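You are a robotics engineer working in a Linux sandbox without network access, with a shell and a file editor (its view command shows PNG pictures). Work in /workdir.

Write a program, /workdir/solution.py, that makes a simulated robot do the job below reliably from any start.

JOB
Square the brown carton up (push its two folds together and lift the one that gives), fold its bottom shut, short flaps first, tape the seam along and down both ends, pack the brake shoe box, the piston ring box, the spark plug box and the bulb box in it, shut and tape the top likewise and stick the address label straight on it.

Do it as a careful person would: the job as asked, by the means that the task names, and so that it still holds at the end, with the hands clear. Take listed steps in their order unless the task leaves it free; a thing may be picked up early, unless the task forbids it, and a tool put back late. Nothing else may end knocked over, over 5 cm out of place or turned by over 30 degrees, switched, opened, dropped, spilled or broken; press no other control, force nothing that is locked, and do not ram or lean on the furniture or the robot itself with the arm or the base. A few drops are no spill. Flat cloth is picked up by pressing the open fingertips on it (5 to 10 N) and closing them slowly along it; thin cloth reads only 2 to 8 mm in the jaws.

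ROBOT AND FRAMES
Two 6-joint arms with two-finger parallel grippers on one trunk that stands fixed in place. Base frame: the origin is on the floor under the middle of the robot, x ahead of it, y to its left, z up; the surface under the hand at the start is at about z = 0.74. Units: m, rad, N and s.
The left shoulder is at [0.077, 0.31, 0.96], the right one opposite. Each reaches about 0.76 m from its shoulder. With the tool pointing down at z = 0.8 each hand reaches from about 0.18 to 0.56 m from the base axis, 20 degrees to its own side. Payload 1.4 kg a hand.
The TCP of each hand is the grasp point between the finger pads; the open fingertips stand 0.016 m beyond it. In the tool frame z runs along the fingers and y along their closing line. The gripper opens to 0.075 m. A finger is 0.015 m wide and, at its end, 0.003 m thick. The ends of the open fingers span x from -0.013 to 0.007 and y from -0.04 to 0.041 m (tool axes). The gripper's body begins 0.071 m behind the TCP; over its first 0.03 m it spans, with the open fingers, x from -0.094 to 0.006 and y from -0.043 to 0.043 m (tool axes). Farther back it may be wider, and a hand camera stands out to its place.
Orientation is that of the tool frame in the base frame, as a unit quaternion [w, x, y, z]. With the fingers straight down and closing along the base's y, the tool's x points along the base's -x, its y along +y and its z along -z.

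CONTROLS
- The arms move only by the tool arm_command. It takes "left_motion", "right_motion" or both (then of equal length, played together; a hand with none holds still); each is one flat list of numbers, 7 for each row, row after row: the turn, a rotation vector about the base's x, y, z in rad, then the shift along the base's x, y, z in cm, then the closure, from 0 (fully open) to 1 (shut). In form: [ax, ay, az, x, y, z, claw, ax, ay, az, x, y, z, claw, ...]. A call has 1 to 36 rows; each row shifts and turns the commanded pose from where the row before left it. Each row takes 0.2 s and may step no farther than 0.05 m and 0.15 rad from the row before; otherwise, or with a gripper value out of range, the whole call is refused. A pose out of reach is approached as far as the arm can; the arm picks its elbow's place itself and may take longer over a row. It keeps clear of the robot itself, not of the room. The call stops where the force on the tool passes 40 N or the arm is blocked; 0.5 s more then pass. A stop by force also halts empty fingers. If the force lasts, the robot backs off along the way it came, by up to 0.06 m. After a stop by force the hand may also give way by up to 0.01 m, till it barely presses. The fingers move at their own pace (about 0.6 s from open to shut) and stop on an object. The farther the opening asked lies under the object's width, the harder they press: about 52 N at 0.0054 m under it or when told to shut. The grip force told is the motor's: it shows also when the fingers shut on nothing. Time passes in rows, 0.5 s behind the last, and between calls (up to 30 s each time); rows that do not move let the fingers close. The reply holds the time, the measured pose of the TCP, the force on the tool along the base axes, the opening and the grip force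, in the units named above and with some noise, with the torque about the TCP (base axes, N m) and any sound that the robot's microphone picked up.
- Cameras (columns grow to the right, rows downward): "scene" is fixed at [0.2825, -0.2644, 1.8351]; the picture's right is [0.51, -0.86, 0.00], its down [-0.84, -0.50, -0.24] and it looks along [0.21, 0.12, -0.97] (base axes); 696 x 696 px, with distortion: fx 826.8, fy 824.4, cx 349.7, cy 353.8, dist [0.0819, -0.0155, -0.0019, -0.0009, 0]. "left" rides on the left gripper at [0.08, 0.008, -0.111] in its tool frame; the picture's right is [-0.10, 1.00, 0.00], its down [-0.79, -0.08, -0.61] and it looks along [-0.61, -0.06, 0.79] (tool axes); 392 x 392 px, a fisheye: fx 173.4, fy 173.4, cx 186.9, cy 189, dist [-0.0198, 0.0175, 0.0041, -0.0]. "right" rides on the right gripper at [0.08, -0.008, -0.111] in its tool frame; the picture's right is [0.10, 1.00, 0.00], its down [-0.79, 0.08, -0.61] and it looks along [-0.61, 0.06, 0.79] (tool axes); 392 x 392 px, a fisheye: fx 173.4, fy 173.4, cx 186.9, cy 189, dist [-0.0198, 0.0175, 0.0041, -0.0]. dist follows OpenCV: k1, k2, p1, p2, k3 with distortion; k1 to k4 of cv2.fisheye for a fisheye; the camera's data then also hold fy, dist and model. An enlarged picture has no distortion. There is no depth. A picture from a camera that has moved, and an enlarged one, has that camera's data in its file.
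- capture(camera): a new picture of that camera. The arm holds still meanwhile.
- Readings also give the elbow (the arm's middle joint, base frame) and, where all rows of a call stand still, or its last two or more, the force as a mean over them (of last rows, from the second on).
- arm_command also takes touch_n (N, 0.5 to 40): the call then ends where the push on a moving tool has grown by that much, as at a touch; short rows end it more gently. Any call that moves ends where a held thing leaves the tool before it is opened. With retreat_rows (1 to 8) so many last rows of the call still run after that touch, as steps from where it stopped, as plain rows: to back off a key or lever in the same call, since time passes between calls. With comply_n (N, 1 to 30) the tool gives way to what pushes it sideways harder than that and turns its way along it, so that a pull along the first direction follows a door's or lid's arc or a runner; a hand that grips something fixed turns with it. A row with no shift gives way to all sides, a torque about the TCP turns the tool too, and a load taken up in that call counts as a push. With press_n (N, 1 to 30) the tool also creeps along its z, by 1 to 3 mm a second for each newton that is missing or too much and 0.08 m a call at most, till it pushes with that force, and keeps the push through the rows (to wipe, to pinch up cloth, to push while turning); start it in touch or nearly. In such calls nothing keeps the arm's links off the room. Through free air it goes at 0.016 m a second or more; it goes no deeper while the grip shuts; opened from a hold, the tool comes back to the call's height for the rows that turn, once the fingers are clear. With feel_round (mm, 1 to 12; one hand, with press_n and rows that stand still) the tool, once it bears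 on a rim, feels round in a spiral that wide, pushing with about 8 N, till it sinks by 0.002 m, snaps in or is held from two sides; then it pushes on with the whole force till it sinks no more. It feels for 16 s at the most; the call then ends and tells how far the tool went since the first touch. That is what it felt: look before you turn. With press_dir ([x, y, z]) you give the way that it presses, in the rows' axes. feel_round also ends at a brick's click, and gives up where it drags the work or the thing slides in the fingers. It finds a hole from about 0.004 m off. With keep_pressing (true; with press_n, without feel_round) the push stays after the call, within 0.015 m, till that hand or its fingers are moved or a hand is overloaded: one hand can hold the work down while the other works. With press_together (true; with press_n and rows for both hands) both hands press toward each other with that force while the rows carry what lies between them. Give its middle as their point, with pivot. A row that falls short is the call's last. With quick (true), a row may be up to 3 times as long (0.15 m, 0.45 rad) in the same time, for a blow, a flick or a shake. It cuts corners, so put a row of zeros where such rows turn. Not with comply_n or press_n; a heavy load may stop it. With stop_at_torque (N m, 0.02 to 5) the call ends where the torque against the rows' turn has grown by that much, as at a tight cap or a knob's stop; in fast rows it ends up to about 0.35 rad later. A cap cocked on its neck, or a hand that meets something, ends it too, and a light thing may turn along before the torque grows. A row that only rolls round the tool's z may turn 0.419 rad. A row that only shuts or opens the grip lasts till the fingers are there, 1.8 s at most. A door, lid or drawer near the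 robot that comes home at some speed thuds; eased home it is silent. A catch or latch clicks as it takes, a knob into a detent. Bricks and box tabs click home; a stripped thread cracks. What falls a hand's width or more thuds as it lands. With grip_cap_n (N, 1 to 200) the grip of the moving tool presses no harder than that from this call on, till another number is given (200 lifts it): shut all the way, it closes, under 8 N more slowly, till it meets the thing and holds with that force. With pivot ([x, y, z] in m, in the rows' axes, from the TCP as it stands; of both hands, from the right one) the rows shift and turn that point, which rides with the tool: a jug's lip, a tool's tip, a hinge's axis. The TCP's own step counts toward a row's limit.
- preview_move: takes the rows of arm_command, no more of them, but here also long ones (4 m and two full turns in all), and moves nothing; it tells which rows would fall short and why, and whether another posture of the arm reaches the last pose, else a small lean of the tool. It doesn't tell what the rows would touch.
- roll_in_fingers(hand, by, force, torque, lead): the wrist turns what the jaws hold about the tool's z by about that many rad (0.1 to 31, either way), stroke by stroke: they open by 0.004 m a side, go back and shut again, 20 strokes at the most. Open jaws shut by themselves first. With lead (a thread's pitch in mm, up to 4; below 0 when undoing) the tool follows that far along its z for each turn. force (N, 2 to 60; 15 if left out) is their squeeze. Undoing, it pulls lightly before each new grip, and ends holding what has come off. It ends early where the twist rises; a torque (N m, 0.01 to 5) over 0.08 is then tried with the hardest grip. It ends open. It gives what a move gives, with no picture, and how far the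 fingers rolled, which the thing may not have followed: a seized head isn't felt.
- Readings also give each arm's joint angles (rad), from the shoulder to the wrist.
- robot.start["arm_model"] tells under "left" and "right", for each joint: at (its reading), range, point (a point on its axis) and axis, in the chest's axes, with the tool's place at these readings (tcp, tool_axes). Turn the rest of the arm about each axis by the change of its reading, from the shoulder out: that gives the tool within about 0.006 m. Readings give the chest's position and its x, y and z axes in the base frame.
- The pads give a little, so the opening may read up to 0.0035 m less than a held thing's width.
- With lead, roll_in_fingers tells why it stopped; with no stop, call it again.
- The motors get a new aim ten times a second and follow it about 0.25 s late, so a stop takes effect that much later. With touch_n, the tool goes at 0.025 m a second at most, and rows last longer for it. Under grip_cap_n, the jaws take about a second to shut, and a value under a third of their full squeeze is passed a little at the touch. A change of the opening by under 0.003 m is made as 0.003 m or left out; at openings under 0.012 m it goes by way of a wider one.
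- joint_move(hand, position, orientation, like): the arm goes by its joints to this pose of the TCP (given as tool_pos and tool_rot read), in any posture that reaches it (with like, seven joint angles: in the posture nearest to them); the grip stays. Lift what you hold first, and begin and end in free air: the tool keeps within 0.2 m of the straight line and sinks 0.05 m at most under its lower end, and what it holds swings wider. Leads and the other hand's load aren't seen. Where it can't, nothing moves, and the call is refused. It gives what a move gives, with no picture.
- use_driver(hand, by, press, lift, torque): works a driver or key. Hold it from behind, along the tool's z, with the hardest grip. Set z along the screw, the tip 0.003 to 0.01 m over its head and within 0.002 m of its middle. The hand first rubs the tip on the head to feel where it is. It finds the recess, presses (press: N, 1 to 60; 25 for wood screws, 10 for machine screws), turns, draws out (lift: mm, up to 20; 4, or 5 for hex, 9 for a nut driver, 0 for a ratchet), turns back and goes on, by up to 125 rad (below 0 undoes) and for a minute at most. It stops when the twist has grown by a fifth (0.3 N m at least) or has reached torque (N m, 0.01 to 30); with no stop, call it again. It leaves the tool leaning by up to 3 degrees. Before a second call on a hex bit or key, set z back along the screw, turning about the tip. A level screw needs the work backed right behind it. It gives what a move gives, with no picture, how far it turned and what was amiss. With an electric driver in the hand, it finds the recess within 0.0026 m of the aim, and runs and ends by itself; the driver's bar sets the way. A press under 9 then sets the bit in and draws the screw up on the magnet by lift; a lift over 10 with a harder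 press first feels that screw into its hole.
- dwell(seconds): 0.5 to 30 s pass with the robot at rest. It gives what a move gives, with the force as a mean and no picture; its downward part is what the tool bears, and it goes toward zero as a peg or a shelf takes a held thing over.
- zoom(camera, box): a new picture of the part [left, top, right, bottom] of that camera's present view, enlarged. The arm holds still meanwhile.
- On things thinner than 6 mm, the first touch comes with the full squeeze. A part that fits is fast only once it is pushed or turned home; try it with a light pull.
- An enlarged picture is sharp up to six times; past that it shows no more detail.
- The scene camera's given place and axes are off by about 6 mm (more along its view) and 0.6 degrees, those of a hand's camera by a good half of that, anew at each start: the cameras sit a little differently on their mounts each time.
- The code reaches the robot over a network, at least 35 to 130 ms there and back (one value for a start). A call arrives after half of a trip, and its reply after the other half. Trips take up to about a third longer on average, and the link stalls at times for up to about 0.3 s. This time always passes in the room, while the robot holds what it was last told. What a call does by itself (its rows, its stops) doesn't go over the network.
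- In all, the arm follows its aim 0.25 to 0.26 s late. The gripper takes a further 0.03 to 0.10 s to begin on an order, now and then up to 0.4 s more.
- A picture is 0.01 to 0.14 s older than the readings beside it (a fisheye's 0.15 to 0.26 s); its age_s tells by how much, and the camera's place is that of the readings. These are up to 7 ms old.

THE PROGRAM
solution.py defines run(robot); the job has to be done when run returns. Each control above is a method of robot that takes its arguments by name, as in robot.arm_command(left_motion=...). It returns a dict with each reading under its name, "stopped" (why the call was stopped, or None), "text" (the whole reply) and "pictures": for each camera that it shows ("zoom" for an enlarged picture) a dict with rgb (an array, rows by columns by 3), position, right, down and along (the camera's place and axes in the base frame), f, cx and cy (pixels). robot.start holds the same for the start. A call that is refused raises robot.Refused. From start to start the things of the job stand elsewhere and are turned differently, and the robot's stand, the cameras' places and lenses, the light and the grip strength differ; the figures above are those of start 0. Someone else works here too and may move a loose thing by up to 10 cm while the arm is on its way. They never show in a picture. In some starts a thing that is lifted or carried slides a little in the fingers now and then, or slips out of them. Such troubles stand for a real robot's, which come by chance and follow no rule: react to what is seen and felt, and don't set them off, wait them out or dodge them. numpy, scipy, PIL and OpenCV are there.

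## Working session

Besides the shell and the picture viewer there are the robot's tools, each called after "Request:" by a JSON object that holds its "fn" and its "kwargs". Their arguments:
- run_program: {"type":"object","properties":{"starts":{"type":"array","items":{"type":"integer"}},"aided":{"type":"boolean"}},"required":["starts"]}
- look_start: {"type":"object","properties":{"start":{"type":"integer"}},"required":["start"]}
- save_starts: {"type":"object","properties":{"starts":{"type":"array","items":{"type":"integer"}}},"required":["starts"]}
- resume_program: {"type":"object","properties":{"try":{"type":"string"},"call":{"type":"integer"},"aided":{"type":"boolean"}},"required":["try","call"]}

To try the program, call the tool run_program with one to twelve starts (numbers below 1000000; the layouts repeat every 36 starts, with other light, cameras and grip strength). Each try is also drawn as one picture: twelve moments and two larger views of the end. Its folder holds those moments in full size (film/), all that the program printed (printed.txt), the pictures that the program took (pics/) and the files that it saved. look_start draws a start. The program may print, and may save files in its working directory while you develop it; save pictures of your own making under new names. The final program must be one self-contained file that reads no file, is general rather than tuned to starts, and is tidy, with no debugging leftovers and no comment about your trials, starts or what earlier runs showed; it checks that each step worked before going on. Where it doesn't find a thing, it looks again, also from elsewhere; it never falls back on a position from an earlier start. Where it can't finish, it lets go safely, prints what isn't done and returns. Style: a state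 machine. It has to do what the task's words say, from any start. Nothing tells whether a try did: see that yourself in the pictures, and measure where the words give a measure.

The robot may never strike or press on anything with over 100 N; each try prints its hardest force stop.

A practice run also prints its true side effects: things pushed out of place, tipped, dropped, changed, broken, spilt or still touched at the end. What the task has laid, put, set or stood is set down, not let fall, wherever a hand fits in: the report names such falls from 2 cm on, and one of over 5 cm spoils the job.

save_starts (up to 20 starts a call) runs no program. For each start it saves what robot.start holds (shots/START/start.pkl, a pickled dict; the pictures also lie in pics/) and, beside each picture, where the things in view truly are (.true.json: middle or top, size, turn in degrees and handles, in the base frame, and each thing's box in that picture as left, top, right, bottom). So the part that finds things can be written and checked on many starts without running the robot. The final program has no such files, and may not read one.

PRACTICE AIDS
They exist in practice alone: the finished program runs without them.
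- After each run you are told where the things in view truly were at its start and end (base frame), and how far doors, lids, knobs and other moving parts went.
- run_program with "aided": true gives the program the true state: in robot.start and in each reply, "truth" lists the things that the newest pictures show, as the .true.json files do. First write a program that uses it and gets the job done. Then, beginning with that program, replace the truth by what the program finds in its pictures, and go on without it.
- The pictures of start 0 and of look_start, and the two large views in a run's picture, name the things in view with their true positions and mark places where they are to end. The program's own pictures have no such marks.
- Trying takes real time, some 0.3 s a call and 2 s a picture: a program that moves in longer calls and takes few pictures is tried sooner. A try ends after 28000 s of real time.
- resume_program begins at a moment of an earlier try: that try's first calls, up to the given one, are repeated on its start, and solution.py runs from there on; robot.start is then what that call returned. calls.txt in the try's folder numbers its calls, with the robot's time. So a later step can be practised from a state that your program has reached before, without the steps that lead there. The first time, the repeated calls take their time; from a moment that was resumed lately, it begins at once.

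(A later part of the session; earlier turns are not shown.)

View /workdir/tmp/a.png

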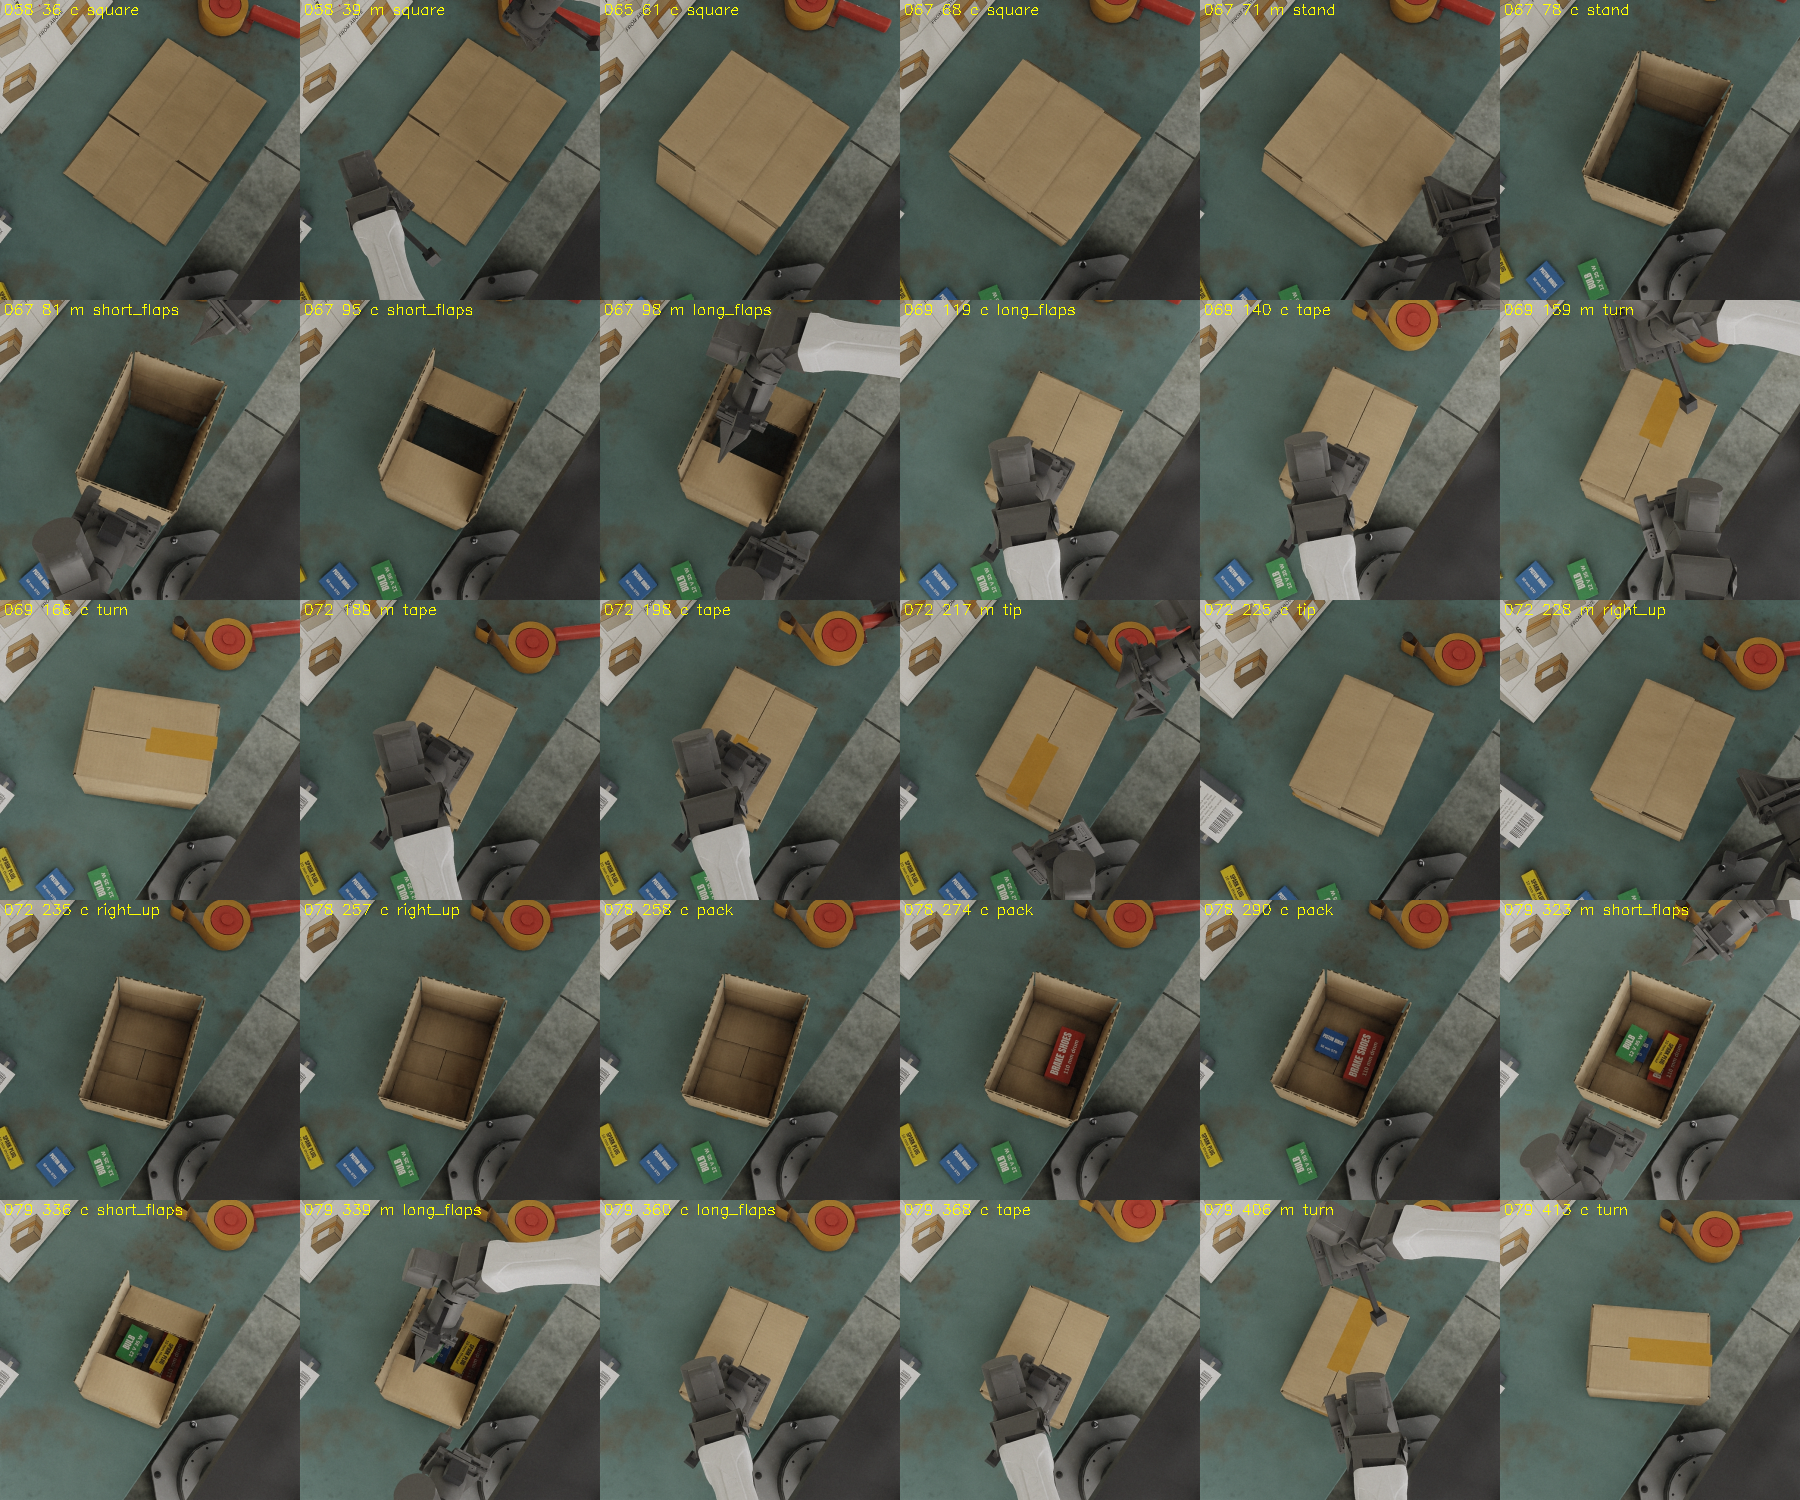

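```bash
cd /workdir; ls; wc -l *.py; cat arm.py
```

```text
arm.py
dev.py
exp.py
job.py
kin.py
last.sh
lk.py
mk.sh
montage.py
old
pics
plan.py
plot.py
rect.py
runs
s1.py
shots
solution.py
start0
stiff.py
tmp
vis.py
   435 arm.py
   161 dev.py
    15 exp.py
   582 job.py
    73 kin.py
    10 lk.py
    16 montage.py
   317 plan.py
     8 plot.py
    16 rect.py
    21 s1.py
  1512 solution.py
    16 stiff.py
   172 vis.py
  3354 total
from contextlib import suppress

import numpy as np
from scipy.spatial.transform import Rotation

# --------------------------------------------------------------------------
# Geometry
# --------------------------------------------------------------------------
X, Y, Z = np.eye(3)
ZERO = np.zeros(3)
TABLE = 0.74


class Trouble(Exception):
    """A step did not work out."""


def vec(*numbers):
    return np.array(numbers, float)


def norm(v):
    return float(np.linalg.norm(v))


def unit(v):
    return np.asarray(v, float) / norm(v)


def sin(degrees):
    return np.sin(np.radians(degrees))


def cos(degrees):
    return np.cos(np.radians(degrees))


def wrap(degrees, period=360.0):
    return (degrees + period / 2) % period - period / 2


def heading(degrees):
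    return vec(cos(degrees), sin(degrees), 0)


def bearing(v):
    return float(np.degrees(np.arctan2(v[1], v[0])))


def about(axis, radians):
    """The matrix of a turn about a unit axis, or a stack of them for many angles."""
    x, y, z = axis
    k = np.array([[0, -z, y], [z, 0, -x], [-y, x, 0]])
    radians = np.asarray(radians)[..., None, None]
    return np.eye(3) + np.sin(radians) * k + (1 - np.cos(radians)) * (k @ k)


def rot(axis, degrees):
    return about(unit(axis), np.radians(degrees))


def turned(rotvec):
    return about(unit(rotvec), norm(rotvec)) if norm(rotvec) > 1e-12 else np.eye(3)


def rotvec(matrix):
    return Rotation.from_matrix(matrix).as_rotvec()


def frame(z, x):
    """The axes whose z is given and whose x lies as near to x as it can."""
    z = unit(z)
    x = unit(x - z * (x @ z))
    return np.column_stack([x, np.cross(z, x), z])


def tool(azimuth, tilt, roll=0.0):
    """Fingers down, raised by tilt toward azimuth and rolled about themselves."""
    return rot(Z, azimuth) @ rot(Y, -tilt) @ frame(-Z, -X) @ rot(Z, roll)


class Block:
    """A box in the room."""

    def __init__(self, centre, size, R=np.eye(3)):
        self.centre, self.size, self.R = np.asarray(centre, float), np.asarray(size, float), R

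    def distance(self, points):
        d = abs((points - self.centre) @ self.R) - self.size / 2
        return np.linalg.norm(np.maximum(d, 0), axis=-1) + np.minimum(d.max(-1), 0)

    def moved(self, centre, turn=np.eye(3)):
        return Block(centre, self.size, turn @ self.R)


# --------------------------------------------------------------------------
# The arms
# --------------------------------------------------------------------------
JOINT_LOW = vec(-2.583, -1.536, 0.30, -1.536, 0.035, -2.059)
JOINT_HIGH = vec(3.019, 2.059, 3.054, 1.536, 3.107, 2.059)
STIFFNESS = vec(80, 80, 80, 10, 10, 10)                    # N m / rad
DEAD_BAND = vec(0.006, 0.019, 0.017, 0.018, 0.013, 0.012)  # rad, from friction
DROOP = vec(0, -0.003, -0.003, 0, 0, 0)                    # rad
SOFTNESS = 0.003                                           # m / N, roughly
MOST_GIVE = 0.112                                          # a command farther off counts as blocked
TIP = vec(-0.002, 0, 0.016)                                # the fingertips, tool axes
OPEN, SHUT = 0.0, 1.0
FINGER_BALLS = np.array(    # x, y, z, radius in tool axes, with the jaws shut
    [(x, side * r, z, r) for side in (1, -1)
     for x, z, r in ((-0.003, 0.011, 0.004), (-0.004, -0.008, 0.007), (-0.003, -0.035, 0.009),
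                     (-0.035, -0.025, 0.007), (-0.065, -0.055, 0.007))])
HAND_BALLS = np.array(
    [(x, y, z, 0.008) for x in (-0.088, -0.044, 0.0) for y in (-0.037, 0, 0.037) for z in (-0.078, -0.098)]
    + [(0.03, 0, -0.125, 0.012), (0.055, 0, -0.125, 0.014), (0.08, 0, -0.111, 0.02),
       (-0.044, 0, -0.125, 0.035), (-0.044, 0, -0.166, 0.038), (-0.044, 0, -0.2, 0.038)])
BULK_BALLS = np.array(      # the hand as the robot sees it when it keeps its arms apart
    [(-0.009, 0, -0.009, 0.012), (-0.015, 0, -0.048, 0.034), (-0.037, 0, -0.09, 0.062),
     (-0.048, 0, -0.166, 0.066), (0.071, 0, -0.097, 0.026)])
NOTHING = np.zeros((0, 4))
BODY = [Block((0, 0, 0.72), (0.31, 0.84, 0.3)), Block((-0.02, 0, 1.1), (0.12, 0.12, 0.6)),
        Block((0.05, 0.3, 0.92), (0.13, 0.13, 0.2)), Block((0.05, -0.3, 0.92), (0.13, 0.13, 0.2))]


def closure(width):
    return float(np.clip(1 - width / 0.075, 0, 1))


def opening(grip):
    return 0.075 * (1 - grip)


class Hand:
    """One arm: its kinematics, what it was last told and what it reads."""

    def __init__(self, name):
        self.name = name
        self.side = 1 if name == 'left' else -1
        self.base = vec(0.06, 0.3 * self.side, 0.96)
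        self.q = None                 # joint angles as read
        self.width = None             # opening as read
        self.sent = None              # commanded position and axes
        self.aim = None               # where it is meant to be
        self.sense = np.zeros(6)      # the way each joint last slid
        self.trim = np.zeros(6)       # learnt correction of the command
        self.load = (0.0, ZERO)       # weight and centre of what it carries
        self.carried = NOTHING        # balls that stand in for what it carries
        self.other = None

    def chain(self, q):
        """Position and axes of the tool, and each joint's point and axis (for one q or many)."""
        s = self.side
        steps = ((0.02, 0, 0), (0, 0, 0.264), (0.245, 0, 0.06), (0.074, 0, 0),
                 (0, 0, 0), (0.1663, 0, -0.044))
        axes = (-s * Z, Y, Y, Y, s * Z, -s * X)
        q = q - vec(0, 0, np.pi / 2, 0, np.pi / 2, 0)
        p, R, points, ways = self.base + 0 * q[..., :3], np.eye(3), [], []
        for i, (axis, step) in enumerate(zip(axes, steps)):
            R = R @ about(axis, q[..., i])
            points.append(p)
            ways.append(R @ axis)
            p = p + R @ step
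        return p, R @ np.column_stack([-Z, Y, X]), np.stack(points, -2), np.stack(ways, -2)

    def solve(self, p, R):
        """Joint angles for one pose or many, limits aside; too far a pose gives a stretched arm."""
        x, z = R[..., 0], R[..., 2]
        d = p - 0.1663 * z - 0.044 * x - self.base
        azimuth = np.arctan2(d[..., 1], d[..., 0])
        out = about(Z, azimuth) @ X
        aside = np.clip(z[..., 1] * out[..., 0] - z[..., 0] * out[..., 1], -1, 1)
        pitch = np.arctan2(-z[..., 2], (z * out).sum(-1))
        r, h = (d * out).sum(-1) - 0.02 - 0.074 * np.cos(pitch), d[..., 2] + 0.074 * np.sin(pitch)
        upper, fore = 0.264, np.hypot(0.245, 0.06)
        bend = np.arccos(np.clip((r * r + h * h - upper ** 2 - fore ** 2) / (2 * upper * fore), -1, 1))
        q2 = np.arctan2(r, h) - np.arctan2(fore * np.sin(bend), upper + fore * np.cos(bend))
        q3 = bend + np.arctan2(0.06, 0.245)
        q4 = wrap(pitch - q2 - q3 + np.pi / 2, 2 * np.pi)
        x0 = -np.sin(pitch)[..., None] * out - np.cos(pitch)[..., None] * Z
        q6 = -self.side * np.arctan2((x * np.cross(z, x0)).sum(-1), (x * x0).sum(-1))
        return np.stack([-self.side * azimuth, q2, q3, q4, np.pi / 2 + self.side * np.arcsin(aside), q6], -1)

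    def placed(self, q, own, radii):
        """Centres and radii of the hand's own balls and of six that stand in for forearm and wrist."""
        p, R, joints, _ = self.chain(q)
        elbow, wrist, beyond = (joints[..., i:i + 1, :] for i in (2, 3, 4))
        arm = elbow + vec(0, 0.25, 0.5, 0.75, 1)[:, None] * (wrist - elbow)
        centres = p[..., None, :] + own[:, :3] @ np.swapaxes(R, -1, -2)
        return np.concatenate([centres, arm, (wrist + beyond) / 2], -2), np.r_[own[:, 3], radii]

    def balls(self, q, width):
        fingers = FINGER_BALLS + np.outer(np.sign(FINGER_BALLS[:, 1]), vec(0, width / 2, 0, 0))
        return self.placed(q, np.vstack([fingers, HAND_BALLS, self.carried]), (0.05, 0.045, 0.04, 0.04, 0.04, 0.04))

    def apart(self, q, other_q):
        """The gap between the two arms."""
        (centres, radii), (others, their_radii) = (
            hand.placed(angles, np.vstack([BULK_BALLS, hand.carried]), (0.045, 0.056, 0.054, 0.05, 0.04, 0.06))
            for hand, angles in ((self, q), (self.other, other_q)))
        distances = np.linalg.norm(centres[..., :, None, :] - others[..., None, :, :], axis=-1)
        return (distances - radii[:, None] - their_radii).min((-1, -2))

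    def gaps(self, q, blocks, width=0.0, floor=TABLE, alone=False):
        """The least gap to the floor, the robot itself and the blocks, for one q or many."""
        centres, radii = self.balls(q, width)
        gaps = [(centres[..., 2] - radii).min(-1) - floor] + ([] if alone else [self.apart(q, self.other.q) - 0.025])
        gaps += [(part.distance(centres[..., :-6, :]) - radii[:-6]).min(-1) - 0.01 for part in BODY]
        return np.min(gaps + [(block.distance(centres) - radii).min(-1) for block in blocks], axis=0)

    def route(self, goal, blocks, margin=0.03):
        """Joint angles by way of which the arm gets to the goal with room to spare."""
        ends = np.array([self.angles(self.aim), self.angles(goal)])
        width = max(self.width, opening(goal.grip if goal.grip is not None else self.aim.grip))
        at_ends = self.gaps(ends, blocks, width)
        chance = np.random.default_rng(0)
        best, spread = ends[0] + vec(1, 2)[:, None] / 3 * (ends[1] - ends[0]), 0.0
        for spread in (0.0, 0.25, 0.5, 0.25, 0.12):
            vias = best + spread * chance.normal(size=(100 if spread else 1, 2, 6)) * vec(1, 1, 1, 1, 1, 0.4)
            vias = np.clip(np.concatenate([best[None], vias]), JOINT_LOW + 0.05, JOINT_HIGH - 0.05)
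            knots = np.concatenate([0 * vias[:, :1] + ends[0], vias, 0 * vias[:, :1] + ends[1]], 1)
            q = np.concatenate([np.linspace(knots[:, i], knots[:, i + 1], 9, axis=1) for i in range(3)], 1)
            strides = np.linalg.norm(np.diff(q, axis=1, prepend=q[:, :1]) * vec(4, 4, 4, 2, 2, 1) / 10, axis=-1)
            gone = np.cumsum(strides, 1)
            wanted = np.minimum(margin, np.minimum(at_ends[0] + 0.2 * gone, at_ends[1] + 0.2 * (gone[:, -1:] - gone)))
            lack = np.maximum(wanted - self.gaps(q, blocks, width) - 0.003, 0).max(1)
            pick = np.argmin(gone[:, -1] + 50 * lack)
            best = vias[pick]
            if spread == 0 and lack[pick] == 0:
                break
        if lack[pick] > margin:
            raise Trouble('there is no free way for the %s hand' % self.name)
        return best

    def aim_at(self, q, grip=None):
        p, R = self.chain(q)[:2]
        return Aim(p + R @ TIP, R, grip)

    def angles(self, aim):
        return self.solve(aim.point - aim.R @ aim.at, aim.R)

    def command(self, aim):
        """The joint command under which the soft arm holds this aim, friction aside."""
        q = self.angles(aim)
        p, R, points, ways = self.chain(q)
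        weight, centre = self.load
        torque = (np.cross(aim.point - points, aim.push) + aim.twist
                  + np.cross(p + R @ centre - points, weight * Z))
        give = (torque * ways).sum(1) / STIFFNESS
        return q + give * min(1, MOST_GIVE / (norm(self.chain(q + give)[0] - p) + 1e-9)) + DROOP

    @property
    def R(self):
        return self.chain(self.q)[1]

    def point(self, at=TIP):
        """Where a point that rides with the tool is read to be."""
        p, R = self.chain(self.q)[:2]
        return p + R @ at


class Aim:
    """A pose of a hand, given by the place of the tool's point `at`, and its push there."""

    def __init__(self, point, R, grip=None, push=ZERO, at=TIP, twist=ZERO):
        self.point, self.R, self.grip = np.asarray(point, float), R, grip
        self.push, self.at, self.twist = push, at, twist

    def but(self, **changes):
        return Aim(**{**vars(self), **changes})

    def by(self, shift, **changes):
        return self.but(point=self.point + shift, **changes)

    def about(self, at):
        """The same pose, told by another point of the tool."""
        point = self.point + self.R @ (at - self.at)
        return self.but(point=point, at=at, twist=self.twist + np.cross(self.point - point, self.push))

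    def toward(self, other, share):
        a = self.about(other.at)
        mixed = {k: getattr(a, k) + share * (getattr(other, k) - getattr(a, k))
                 for k in ('point', 'push', 'twist')}
        return other.but(R=turned(share * rotvec(other.R @ a.R.T)) @ a.R, **mixed)


class Arms:
    """Moves both hands along lists of aims, making up for their softness and friction."""

    def __init__(self, robot):
        self.robot = robot
        self.rips = 0                 # how often tape has been heard coming off the roll
        self.left, self.right = self.hands = Hand('left'), Hand('right')
        self.left.other, self.right.other = self.right, self.left
        self.read(robot.start)
        for hand in self.hands:
            self.restart(hand, OPEN)

    def read(self, reply):
        self.rips += sum(line.count('rip') for line in reply.get('text', '').splitlines() if line.startswith('heard'))
        for hand in self.hands:
            if hand.name + '_tool_pos' in reply:
                w, x, y, z = reply[hand.name + '_tool_rot']
                hand.q = hand.solve(np.array(reply[hand.name + '_tool_pos']),
                                    Rotation.from_quat([x, y, z, w]).as_matrix())
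                hand.width = reply[hand.name + '_gripper_width']
        return reply

    @staticmethod
    def restart(hand, grip):
        """Takes up from where a stop has left the hand."""
        hand.sent = hand.chain(hand.q)[:2]
        hand.aim = Aim(hand.point(), hand.R, grip)
        hand.sense, hand.trim = np.zeros(6), np.zeros(6)

    def move(self, left=None, right=None, speed=0.12, rate=40.0, hold=0, free=0, **options):
        """Each hand goes through its aims, both in step (m/s, degrees/s); the first `free` by the joints."""
        plans = {hand: aims if isinstance(aims, list) else [aims]
                 for hand, aims in zip(self.hands, (left, right)) if aims is not None}
        steps = {hand: [] for hand in plans}
        for i in range(max(map(len, plans.values()))):
            legs = {}
            for hand, aims in plans.items():
                a, b = steps[hand][-1] if i else hand.aim, aims[min(i, len(aims) - 1)]
                legs[hand] = a, b.but(grip=a.grip) if b.grip is None else b
            count = max(self.rows_for(a, b, speed, rate) for a, b in legs.values())
            for hand, (a, b) in legs.items():
                qa, qb = hand.angles(a), hand.angles(b)
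                for share in np.arange(1, count + 1) / count:
                    step = a.toward(b, share)
                    if i < free:
                        p, step.R = hand.chain(qa + share * (qb - qa))[:2]
                        step.point = p + step.R @ step.at
                    steps[hand].append(step)
        commands = {hand: self.commands(hand, steps[hand]) for hand in plans}
        self.play({hand: c + c[-1:] * hold for hand, c in commands.items()}, **options)

    @staticmethod
    def rows_for(a, b, speed, rate):
        a = a.about(b.at)
        seconds = max(norm(b.point - a.point + SOFTNESS * (b.push - a.push)) / speed,
                      np.degrees(norm(rotvec(b.R @ a.R.T))) / rate, norm(b.push - a.push) / 15)
        return max(1, int(np.ceil(seconds / 0.2 - 1e-6)))

    @staticmethod
    def commands(hand, steps):
        """Joint commands that lead each joint by its dead band the way it is to slide."""
        commands, before = [], hand.angles(hand.aim)
        for step in steps:
            q = hand.angles(step)
            hand.sense = np.clip(hand.sense + (q - before) / 0.002, -1, 1)
            commands.append((hand.command(step) + hand.sense * DEAD_BAND + hand.trim, step.grip))
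            before = q
        hand.aim = steps[-1]
        return commands

    def play(self, commands, **options):
        rows = {hand: [] for hand in commands}
        for entries in zip(*commands.values()):
            shifts = {}
            for hand, (q, grip) in zip(commands, entries):
                p, R = hand.chain(np.clip(q, JOINT_LOW + 0.004, JOINT_HIGH - 0.004))[:2]
                shifts[hand] = rotvec(R @ hand.sent[1].T), p - hand.sent[0], grip
                hand.sent = p, R
            parts = 1 + int(max(max(norm(turn) / 0.145, norm(shift) / 0.048) for turn, shift, _ in shifts.values()))
            for hand, (turn, shift, grip) in shifts.items():
                rows[hand] += [[*(turn / parts), *(100 * shift / parts), grip]] * parts
        short = set()
        for first in range(0, len(next(iter(rows.values()))), 36):
            motions = {hand.name + '_motion': [float(x) for row in rows[hand][first:first + 36] for x in row]
                       for hand in rows}
            reply = self.read(self.robot.arm_command(**motions, **options))
            if reply['stopped']:
                for hand in rows:
                    self.restart(hand, motions[hand.name + '_motion'][-1])
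                raise Trouble('a move was cut short: ' + reply['stopped'][:110])
            short |= {hand for hand in rows if hand.name + ' hand out of reach' in reply['text']}
        for hand in short:
            self.anchor(hand, reply)
        for hand in short:
            if norm(hand.point(hand.aim.at) - hand.aim.point) > 0.035 or norm(hand.aim.push) > 0:
                self.restart(hand, hand.aim.grip)
                raise Trouble('the %s hand does not get to its aim' % hand.name)

    def anchor(self, hand, reply):
        """A command that fell short lies somewhere unknown, so it is set anew to where the hand is."""
        hand.sent = hand.chain(hand.q)[:2]
        position, orientation, like = (list(reply[hand.name + key]) for key in ('_tool_pos', '_tool_rot', '_joint angles'))
        with suppress(self.robot.Refused):
            self.read(self.robot.joint_move(hand=hand.name, position=position, orientation=orientation, like=like))

    @staticmethod
    def learn(*hands, gain=0.8):
        """Adds what a hand still lacks of its aim to its further commands."""
        for hand in hands:
            hand.trim = hand.trim + gain * (hand.angles(hand.aim) - hand.q)

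    def settle(self, *hands):
        """In free air, takes out what is left between the aim and the readings."""
        commands = {}
        for hand in hands:
            error = hand.angles(hand.aim) - hand.q
            hand.sense = np.where(abs(error) > 0.15 * DEAD_BAND, np.sign(error), hand.sense)
            hand.trim = hand.trim + error
            commands[hand] = [(hand.command(hand.aim) + hand.sense * DEAD_BAND + hand.trim, hand.aim.grip)] * 2
        self.play(commands)

    def go(self, hand, *aims, **options):
        self.move(**{hand.name: list(aims)}, **options)

    def travel(self, hand, goal, blocks, *then, **options):
        """Round the blocks to the goal, and from there straight on through further aims."""
        vias = [hand.aim_at(q, goal.grip) for q in hand.route(goal, blocks)]
        self.go(hand, *vias, goal, *then, free=3, **{'speed': 0.25, 'rate': 60, **options})

    def shift(self, hand, by, **options):
        self.go(hand, hand.aim.by(by), **options)

    def wait(self, seconds):
        self.read(self.robot.dwell(seconds=seconds))

    def grip(self, hand, grip, **options):
        self.go(hand, hand.aim.but(grip=grip), hold=3, **options)


def scores(hand, p, R, blocks=(), width=0.0, floor=-1.0):
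    """For each pose: 1 where the joints and the hand have all the room they need, below 0 where they have none."""
    q = hand.solve(p, R)
    joints = np.degrees(np.minimum(q - JOINT_LOW, JOINT_HIGH - q).min(-1)) / 20
    free = hand.gaps(q, blocks, width, floor, alone=True) / 0.015
    return np.minimum(np.minimum(joints, free), 1) + 0.05 * np.minimum(joints, 2)


def ease(hand, aims, blocks=()):
    """The worst score among the aims."""
    p, R = np.array([aim.point - aim.R @ aim.at for aim in aims]), np.array([aim.R for aim in aims])
    return float(scores(hand, p, R, blocks, max(opening(aim.grip) for aim in aims)).min())
```

```bash
cd /workdir; cat plan.py
```

```text
from arm import *
from itertools import product

# --------------------------------------------------------------------------
# The things
# --------------------------------------------------------------------------
LONG, SHORT, WALL = 0.24, 0.17, 0.1014      # the carton between its creases
CARD, FLAP = 0.0035, 0.086
OUTSIDE = vec(SHORT + 2 * CARD, LONG + 2 * CARD, WALL + 2 * CARD)
UPRIGHT, UPSIDE_DOWN = TABLE + CARD + WALL, TABLE + FLAP + WALL     # heights of the upper creases
SIDES = ('left', 'right', 'near', 'far')
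SHUT_FLAPS = dict.fromkeys(SIDES, 90.0)
ITEMS = {'brake shoe box': vec(0.115, 0.055, 0.036), 'piston ring box': vec(0.058, 0.056, 0.020),
         'spark plug box': vec(0.085, 0.026, 0.024), 'bulb box': vec(0.075, 0.040, 0.038)}
LABEL, FEEDER = vec(0.114, 0.076, 0.0), vec(0.118, 0.12, 0.075)
GUN = vec(0.307, 0.125, 0.058)              # lying on its side, x from the handle to the roller
HANDLE, ROLLER = vec(-0.056, -0.0175, -0.002), vec(0.142, -0.052, 0.0)
HANDLE_WIDTH, ROLLER_RADIUS = 0.023, 0.012


class Tube:
    """The carton lying on a long wall, flat or opened; f runs through it, away from the robot."""

    def __init__(self, xy, yaw, angle, shut=False):
        self.c, self.yaw, self.angle = vec(xy[0], xy[1], TABLE), yaw, angle
        self.shut = shut              # at its far end
        self.f, self.a, _ = rot(Z, yaw).T

    def stop(self):
        """The fold that stays on the table."""
        return self.c + (LONG / 2 + 0.001) * self.a

    def fold(self, angle, length=SHORT + 0.004):
        """The fold that rises."""
        return self.c - LONG / 2 * self.a + length * (sin(angle) * Z - cos(angle) * self.a)

    def blocks(self):
        folds = [self.stop(), self.fold(0, 0), self.fold(self.angle), self.fold(self.angle) + LONG * self.a]
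        cut = FLAP * self.shut
        return [Block((p + q) / 2 + CARD / 2 * Z - cut / 2 * self.f, (WALL + 2 * flap - cut, CARD, norm(q - p)),
                      frame(q - p, self.f))
                for p, q, flap in zip(folds, folds[1:] + folds[:1], (FLAP, FLAP - 0.004) * 2)]


class Box:
    """The carton standing; f is its forward axis, a runs along the seam to the left."""

    def __init__(self, xy, yaw, rim, angle=None):
        self.c, self.yaw, self.rim = vec(xy[0], xy[1], rim), yaw, rim
        self.R = rot(Z, yaw)
        self.f, self.a, _ = self.R.T
        self.angle = dict(angle or dict.fromkeys(SIDES, 0.0))     # of the upper flaps, inward

    def moved(self, xy, yaw):
        return Box(xy, yaw, self.rim, self.angle)

    def out(self, side):
        return {'left': self.a, 'right': -self.a, 'near': -self.f, 'far': self.f}[side]

    def crease(self, side):
        if side in ('near', 'far'):
            return self.c + SHORT / 2 * self.out(side)
        return self.c + LONG / 2 * self.out(side) - 0.004 * Z

    def axes(self, side, angle):
        """The way a flap runs from its crease, and its outward normal."""
        out = self.out(side)
        return cos(angle) * Z - sin(angle) * out, cos(angle) * out + sin(angle) * Z

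    def on(self, side, angle, reach, off=0.0):
        along, normal = self.axes(side, angle)
        return self.crease(side) + reach * along + (CARD + off) * normal

    def blocks(self):
        blocks = []
        for side, angle in self.angle.items():
            out, crease = self.out(side), self.crease(side)
            across, width = np.cross(Z, out), LONG if side in ('near', 'far') else SHORT
            along, normal = self.axes(side, angle)
            height = crease[2] - TABLE
            blocks += [Block(crease + CARD / 2 * out - height / 2 * Z, (CARD, width, height),
                             np.column_stack([out, across, Z])),
                       Block(self.on(side, angle, FLAP / 2, -CARD / 2), (CARD, width, FLAP),
                             np.column_stack([normal, across, along]))]
        return blocks


def lying(xy, yaw, size, under=TABLE):
    return Block(vec(xy[0], xy[1], under + size[2] / 2), size, rot(Z, yaw))


# --------------------------------------------------------------------------
# How the hands go about each step
# --------------------------------------------------------------------------
def slanted(toward, forward, x):
    """Fingers down, leaning by (direction, degrees) two ways."""
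    return frame(-Z + sum(np.tan(np.radians(lean)) * way for way, lean in (toward, forward)), x)


def from_side(side, lean, flip=1):
    """Fingers down, leaning in from a side; the camera is on that side unless flipped."""
    return frame(-cos(lean) * Z - sin(lean) * side, flip * (cos(lean) * side - sin(lean) * Z))


def squeeze(tube, angle, force, leans, stance):
    """Both fingertips press the folds toward each other."""
    along, left_forward, right_forward = stance
    stop, fold = tube.stop() + along * tube.f, tube.fold(angle) + along * tube.f
    return (Aim(stop + 0.003 * tube.a, slanted((-tube.a, leans[0]), (tube.f, left_forward), -tube.f), SHUT,
                push=-0.95 * force * tube.a - (2 + force / 4) * Z),
            Aim(fold, slanted((tube.a, leans[1]), (tube.f, right_forward), -tube.f), SHUT,
                push=force * unit(stop - fold) - 2 * Z * (angle < 1)))


def roll_up(tube, box, far_end, slant, along):
    """The left hand holds the near upper flap of a lying carton and rolls it over its far edge."""
    half = OUTSIDE[0] / 2
    edge, crease = vec(far_end, 0, -half), vec(-WALL / 2, 0, half - CARD / 2)
    held = vec(0.016 - FLAP, along, 0)
    grip = frame(heading(-slant), -heading(-slant - 90))
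    first, last = tube.c + far_end * tube.f, box.c * (1, 1, 0) + TABLE * Z - half * box.f
    aims, late = [], far_end < FLAP
    for pitch, share, lift, lead in ((0, 0, 0, 0), (10, 0.1, 4, 8), (22, 0.5, 8, 10), (34, 0.9, 6, 12), (45, 1, 0, 12),
                                     (57, 1, -4, 10), (70, 1, -4, 2), (80, 1, -2, -4), (90, 1, 0, -8)):
        share = min(1, pitch / 70) if late else share
        R = rot(Z, tube.yaw + share * (box.yaw - tube.yaw)) @ rot(Y, pitch)
        flap = R @ rot(Y, lead)
        point = first + share * (last - first) + lift / 1000 * Z + R @ (crease - edge) + flap @ held
        aims.append(Aim(point, flap @ rot(Y, 12 * (pitch == 0)) @ grip, SHUT, at=ZERO))
    return aims


def spring(side, angle):
    """The moment with which a crease resists."""
    return (0.15 + 0.25 * np.radians(angle)) * (1.4 if side in ('near', 'far') else 1)


def push_flap(box, side, angle, R, width, reach=0.064, share=1.0, at=TIP):
    return Aim(box.on(side, angle, reach, 0.003), R, closure(width), at=at,
               push=-share * spring(side, angle) / reach * box.axes(side, angle)[1])


def fold_short(box, side, angle):
    """The left hand's open fingertips keep the carton from turning; the right hand's are shut."""
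    def planned(*values):
        return np.interp(angle, (0, 30, 60, 90, 120), values)

    share = planned(1, 1, 0.9, 0.7, 0.6)
    if side == 'left':
        return push_flap(box, side, angle, from_side(box.a, planned(52, 48, 42, 33, 26)), 0.06, share=share)
    R = (rot(box.a, -planned(38, 36, 30, 18, 15)) @ from_side(-box.a, planned(45, 43, 38, 22, 12))
         @ rot(Z, planned(35, 40, 45, 38, 20)))
    return push_flap(box, side, angle, R, 0.0, share=share)


def pinch_near(box, angle):
    """The left hand holds the near flap by its left end."""
    along = box.axes('near', angle)[0]
    return Aim(box.on('near', angle, 0.05, -CARD / 2) + 0.1 * box.a,
               frame(-cos(63) * along - sin(63) * box.a, -along), SHUT, at=ZERO)


def bar(box):
    """The slope of the right hand's fingers lies across both short flaps."""
    return Aim(box.c + 0.012 * box.a + 0.035 * box.f - 0.003 * Z, rot(Z, -5) @ from_side(-box.a, 44, -1), SHUT,
               at=vec(-0.045, 0, -0.018))


def shove_near(box, angle):
    return push_flap(box, 'near', angle, from_side(-box.f, 35), 0.05, 0.06, 0.6).by(-0.03 * box.a)


def hook_far(box, angle):
    """The left hand's outer finger draws the far flap down."""
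    width = np.interp(angle, [0, 30], [0.075, 0.045])
    z = unit(-Z - np.tan(np.radians(40)) * box.a + np.tan(np.radians(np.interp(angle, [0, 70], [15, 0]))) * box.f)
    y = unit(box.f - z * (z @ box.f))
    sign = np.sign(np.cross(y, z) @ box.a)
    R = np.column_stack([sign * np.cross(y, z), sign * y, z])
    return push_flap(box, 'far', angle, R, width, 0.063, 0.9, vec(-0.002, sign * width / 2, 0.016)).by(
        0.078 * box.a - 0.002 * box.axes('far', angle)[1])


def hold_seam(box):
    """The left hand has a fingertip on each long flap."""
    return Aim(box.c + 0.072 * box.a + (CARD + 0.002) * Z, from_side(box.a, 37), closure(0.045), push=-15 * Z)


def gun_grip(lean, aside, flip):
    """The tool's axes in the gun's."""
    return rot(X, aside) @ frame(sin(lean) * X - cos(lean) * Z, flip * X)


TAPE_GRIP = gun_grip(18, -5, 1)
CARRY_GRIPS = [gun_grip(lean, aside, -1) for lean, aside in ((10, 0), (20, 0), (30, 0), (30, -10), (40, -10))]
GUN_REST = lying(vec(0.37, -0.53, 0) - rot(Z, 42) @ HANDLE, 42, GUN)
GUN_BALLS = ((vec(0.037, 0.008, 0), 0.058), (ROLLER, 0.025), (vec(0.1, -0.03, 0), 0.03), (vec(-0.13, -0.018, 0), 0.016))


def on_handle(gun, grip):
    return Aim(gun.centre + gun.R @ HANDLE, gun.R @ grip, closure(0.06), at=ZERO)


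def roller(box, along, height, lean, push=ZERO):
    """The gun's roller is at a place on the line of the seam, the height counted from the lid."""
    x, y = -cos(48 - lean) * box.a - sin(48 - lean) * Z, cos(48 - lean) * Z - sin(48 - lean) * box.a
    return Aim(box.c + along * box.a + (CARD + height) * Z, np.column_stack([x, y, np.cross(x, y)]) @ TAPE_GRIP,
               SHUT, push, TAPE_GRIP.T @ (ROLLER - HANDLE))


def straddle(hand, boxes, corner, blocks):
    """The ways in which the open fingers can straddle an upright edge of the carton in each of its poses."""
    choices = []
    for flip, lean in product((1, -1), (0, 10, 20, 30)):
        aims = []
        for box in boxes:
            out, edge = unit(box.R @ corner), box.R @ (corner * OUTSIDE / 2)
            point = box.c + edge - 0.022 * out + (CARD - 0.024) * Z
            slope, across = np.tan(np.radians(lean)) * unit((point - hand.base) * (1, 1, 0)), np.cross(Z, out)
            aims.append(Aim(point, frame(slope - 0.5 * across * (slope @ across) - Z, flip * out), closure(0.06),
                            push=-3.5 * unit(edge)))
        merit = min(ease(hand, [aims[i], aims[i].by(0.04 * Z - 0.02 * unit(aims[i].push))], blocks + [
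            Block(boxes[i].c - 0.06 * Z, (SHORT - 0.03, LONG - 0.03, 0.1), boxes[i].R)]) for i in (0, -1))
        choices.append((min(merit, ease(hand, aims), 0.8) - lean / 150, aims, np.array([hand.angles(aim) for aim in aims])))
    return choices


def turning(hands, box, xy, turn, blocks):
    """The aims by which both hands carry two opposite corners through as much of a turn as they can."""
    choices = []
    for step, side in product({min(abs(turn), most) for most in (85, 70, 55, 40, 25)}, (1, -1)):
        there = xy if step == abs(turn) else vec(xy[0], min(xy[1], -0.11))
        boxes = [box.moved(box.c[:2] + k * (there - box.c[:2]), box.yaw + k * step * np.sign(turn))
                 for k in np.linspace(0, 1, 5)]
        corner = vec(side, 1, 0)
        corner *= np.sign(boxes[2].R @ (corner * OUTSIDE) @ heading(125))
        merit, left, right = max(
            ((min(one[0], two[0], hands[0].apart(one[2], two[2]).min() / 0.06 - 0.5) + (one[0] + two[0]) / 50, one[1], two[1])
             for one, two in product(*(straddle(hand, boxes, hand.side * corner, blocks) for hand in hands))),
            key=lambda choice: choice[0])
        choices.append((min(merit, 0.35) + 0.02 * merit + (step + 30 * (step == abs(turn))) / 800,
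                        merit, left, right, boxes[-1]))
    return max(choices, key=lambda choice: choice[0])[1:]


def tipping(hand, box, forward):
    """A hand has a pad on an end wall and its other finger on the near wall while the carton tips forward."""
    out, inset, rise, height = hand.side * box.a, 0.04, 0.025, 0.127
    first = box.c * (1, 1, 0) + (inset - OUTSIDE[0] / 2) * box.f
    last = box.c * (1, 1, 0) + forward * box.f
    aims = []
    for share in np.linspace(0, 1, 7):
        tipped = rot(box.a, 90 * share)
        lever = tipped @ ((inset - OUTSIDE[0]) * box.f + height * Z)
        y = tipped @ unit(np.sqrt(0.075 ** 2 - inset ** 2 - rise ** 2) * out + inset * box.f - rise * Z)
        pitch = 50 + 36 * share
        z = cos(pitch) * box.f - sin(pitch) * Z
        z = unit(z - out * (z @ y) / (out @ y))
        point = first + share * (last - first) + (TABLE + lever[2] + 0.004 * sin(180 * share)) * Z
        aims.append(Aim(point + OUTSIDE[1] / 2 * out - 0.0375 * y, frame(z, hand.side * np.cross(y, z)), OPEN))
    return aims


class Grasp:
    """A way to hold an item from above, told in axes that lie level with x along the jaws' slot."""

    def __init__(self, item, quarter, skew, tilt, lean, along):
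        self.size = item.size[[1, 0, 2]] if quarter % 2 else item.size
        length, self.width, height = self.size
        self.R = rot(X, lean) @ tool(0, tilt)
        self.grip = closure(self.width / cos(skew) + 0.028)
        lowest = 0.004 + opening(self.grip) / 2 * abs(sin(lean)) + 0.005 * sin(tilt)
        self.offset = vec(along * length, 0, max(lowest, height - 0.028) + 0.016 * cos(tilt))
        self.yaw = bearing(item.R[:, 0]) + 90 * quarter
        self.pick = self.at(item.centre, self.yaw, item.centre[2] - height / 2)
        self.pick.R = rot(Z, skew) @ self.pick.R
        self.fits = (self.width / cos(skew) + 0.015 * abs(sin(skew)) < 0.063
                     and lowest + self.width / 2 * abs(sin(lean)) < height - 0.01)
        self.cost = abs(skew) / 80 + abs(lean) / 60 + abs(along) + (tilt / 70) ** 2

    def at(self, xy, yaw, under):
        """The hand's aim with the item standing at a place."""
        return Aim(vec(xy[0], xy[1], under) + rot(Z, yaw) @ self.offset, rot(Z, yaw) @ self.R, self.grip, at=ZERO)

    def balls(self):
        radius = norm(self.size[1:]) / 2
        return np.array([[*(self.R.T @ (vec(x, 0, self.size[2] / 2) - self.offset)), radius]
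                         for x in vec(-0.4, 0, 0.4) * self.size[0]])


def grasps(hand, item, blocks, tilts, leans=(0,), alongs=(0,)):
    """The grasps that the hand can reach, the best first, each with its merit."""
    every = [Grasp(item, *way) for way in product(range(4), (0, 8, -8, 18, -18, 28, -28), tilts, leans, alongs)
             if item.size[1 - way[0] % 2] < 0.06]
    every = [grasp for grasp in every if grasp.fits]
    if not every:
        return []
    p, R = np.array([grasp.pick.point for grasp in every]), np.array([grasp.pick.R for grasp in every])
    width = opening(every[0].grip)
    merits = np.minimum(scores(hand, p, R, blocks, width, TABLE - 0.012), scores(hand, p + 0.07 * Z, R))
    rated = [(min(merit, 0.7) - grasp.cost, grasp) for merit, grasp in zip(merits, every) if merit > 0.2]
    return sorted(rated, key=lambda pair: -pair[0])


def entry(grasp, box, along, row, under):
    """The way of a held item from above the flaps down into the carton."""
    low = grasp.at(box.c + along * box.a + row * box.f, box.yaw - 90, under).but(grip=SHUT)
    top = box.rim + FLAP - under
    return [low.by(up * Z - inward * row * box.f, R=rot(box.f, -raised) @ low.R)
            for up, inward, raised in ((top + 0.04, 0.7, 22), (top - 0.03, 0.7, 8), (top - 0.09, 0.6, 0), (0.045, 0, 0), (0, 0, 0))]


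def pinch_label(label, pitch):
    """The left hand holds the label by the end that points back along its x."""
    way = label.R[:, 0]
    return Aim(label.centre - (LABEL[0] / 2 - 0.016) * way,
               frame(cos(pitch) * way - sin(pitch) * Z, np.cross(Z, way)), SHUT)
```

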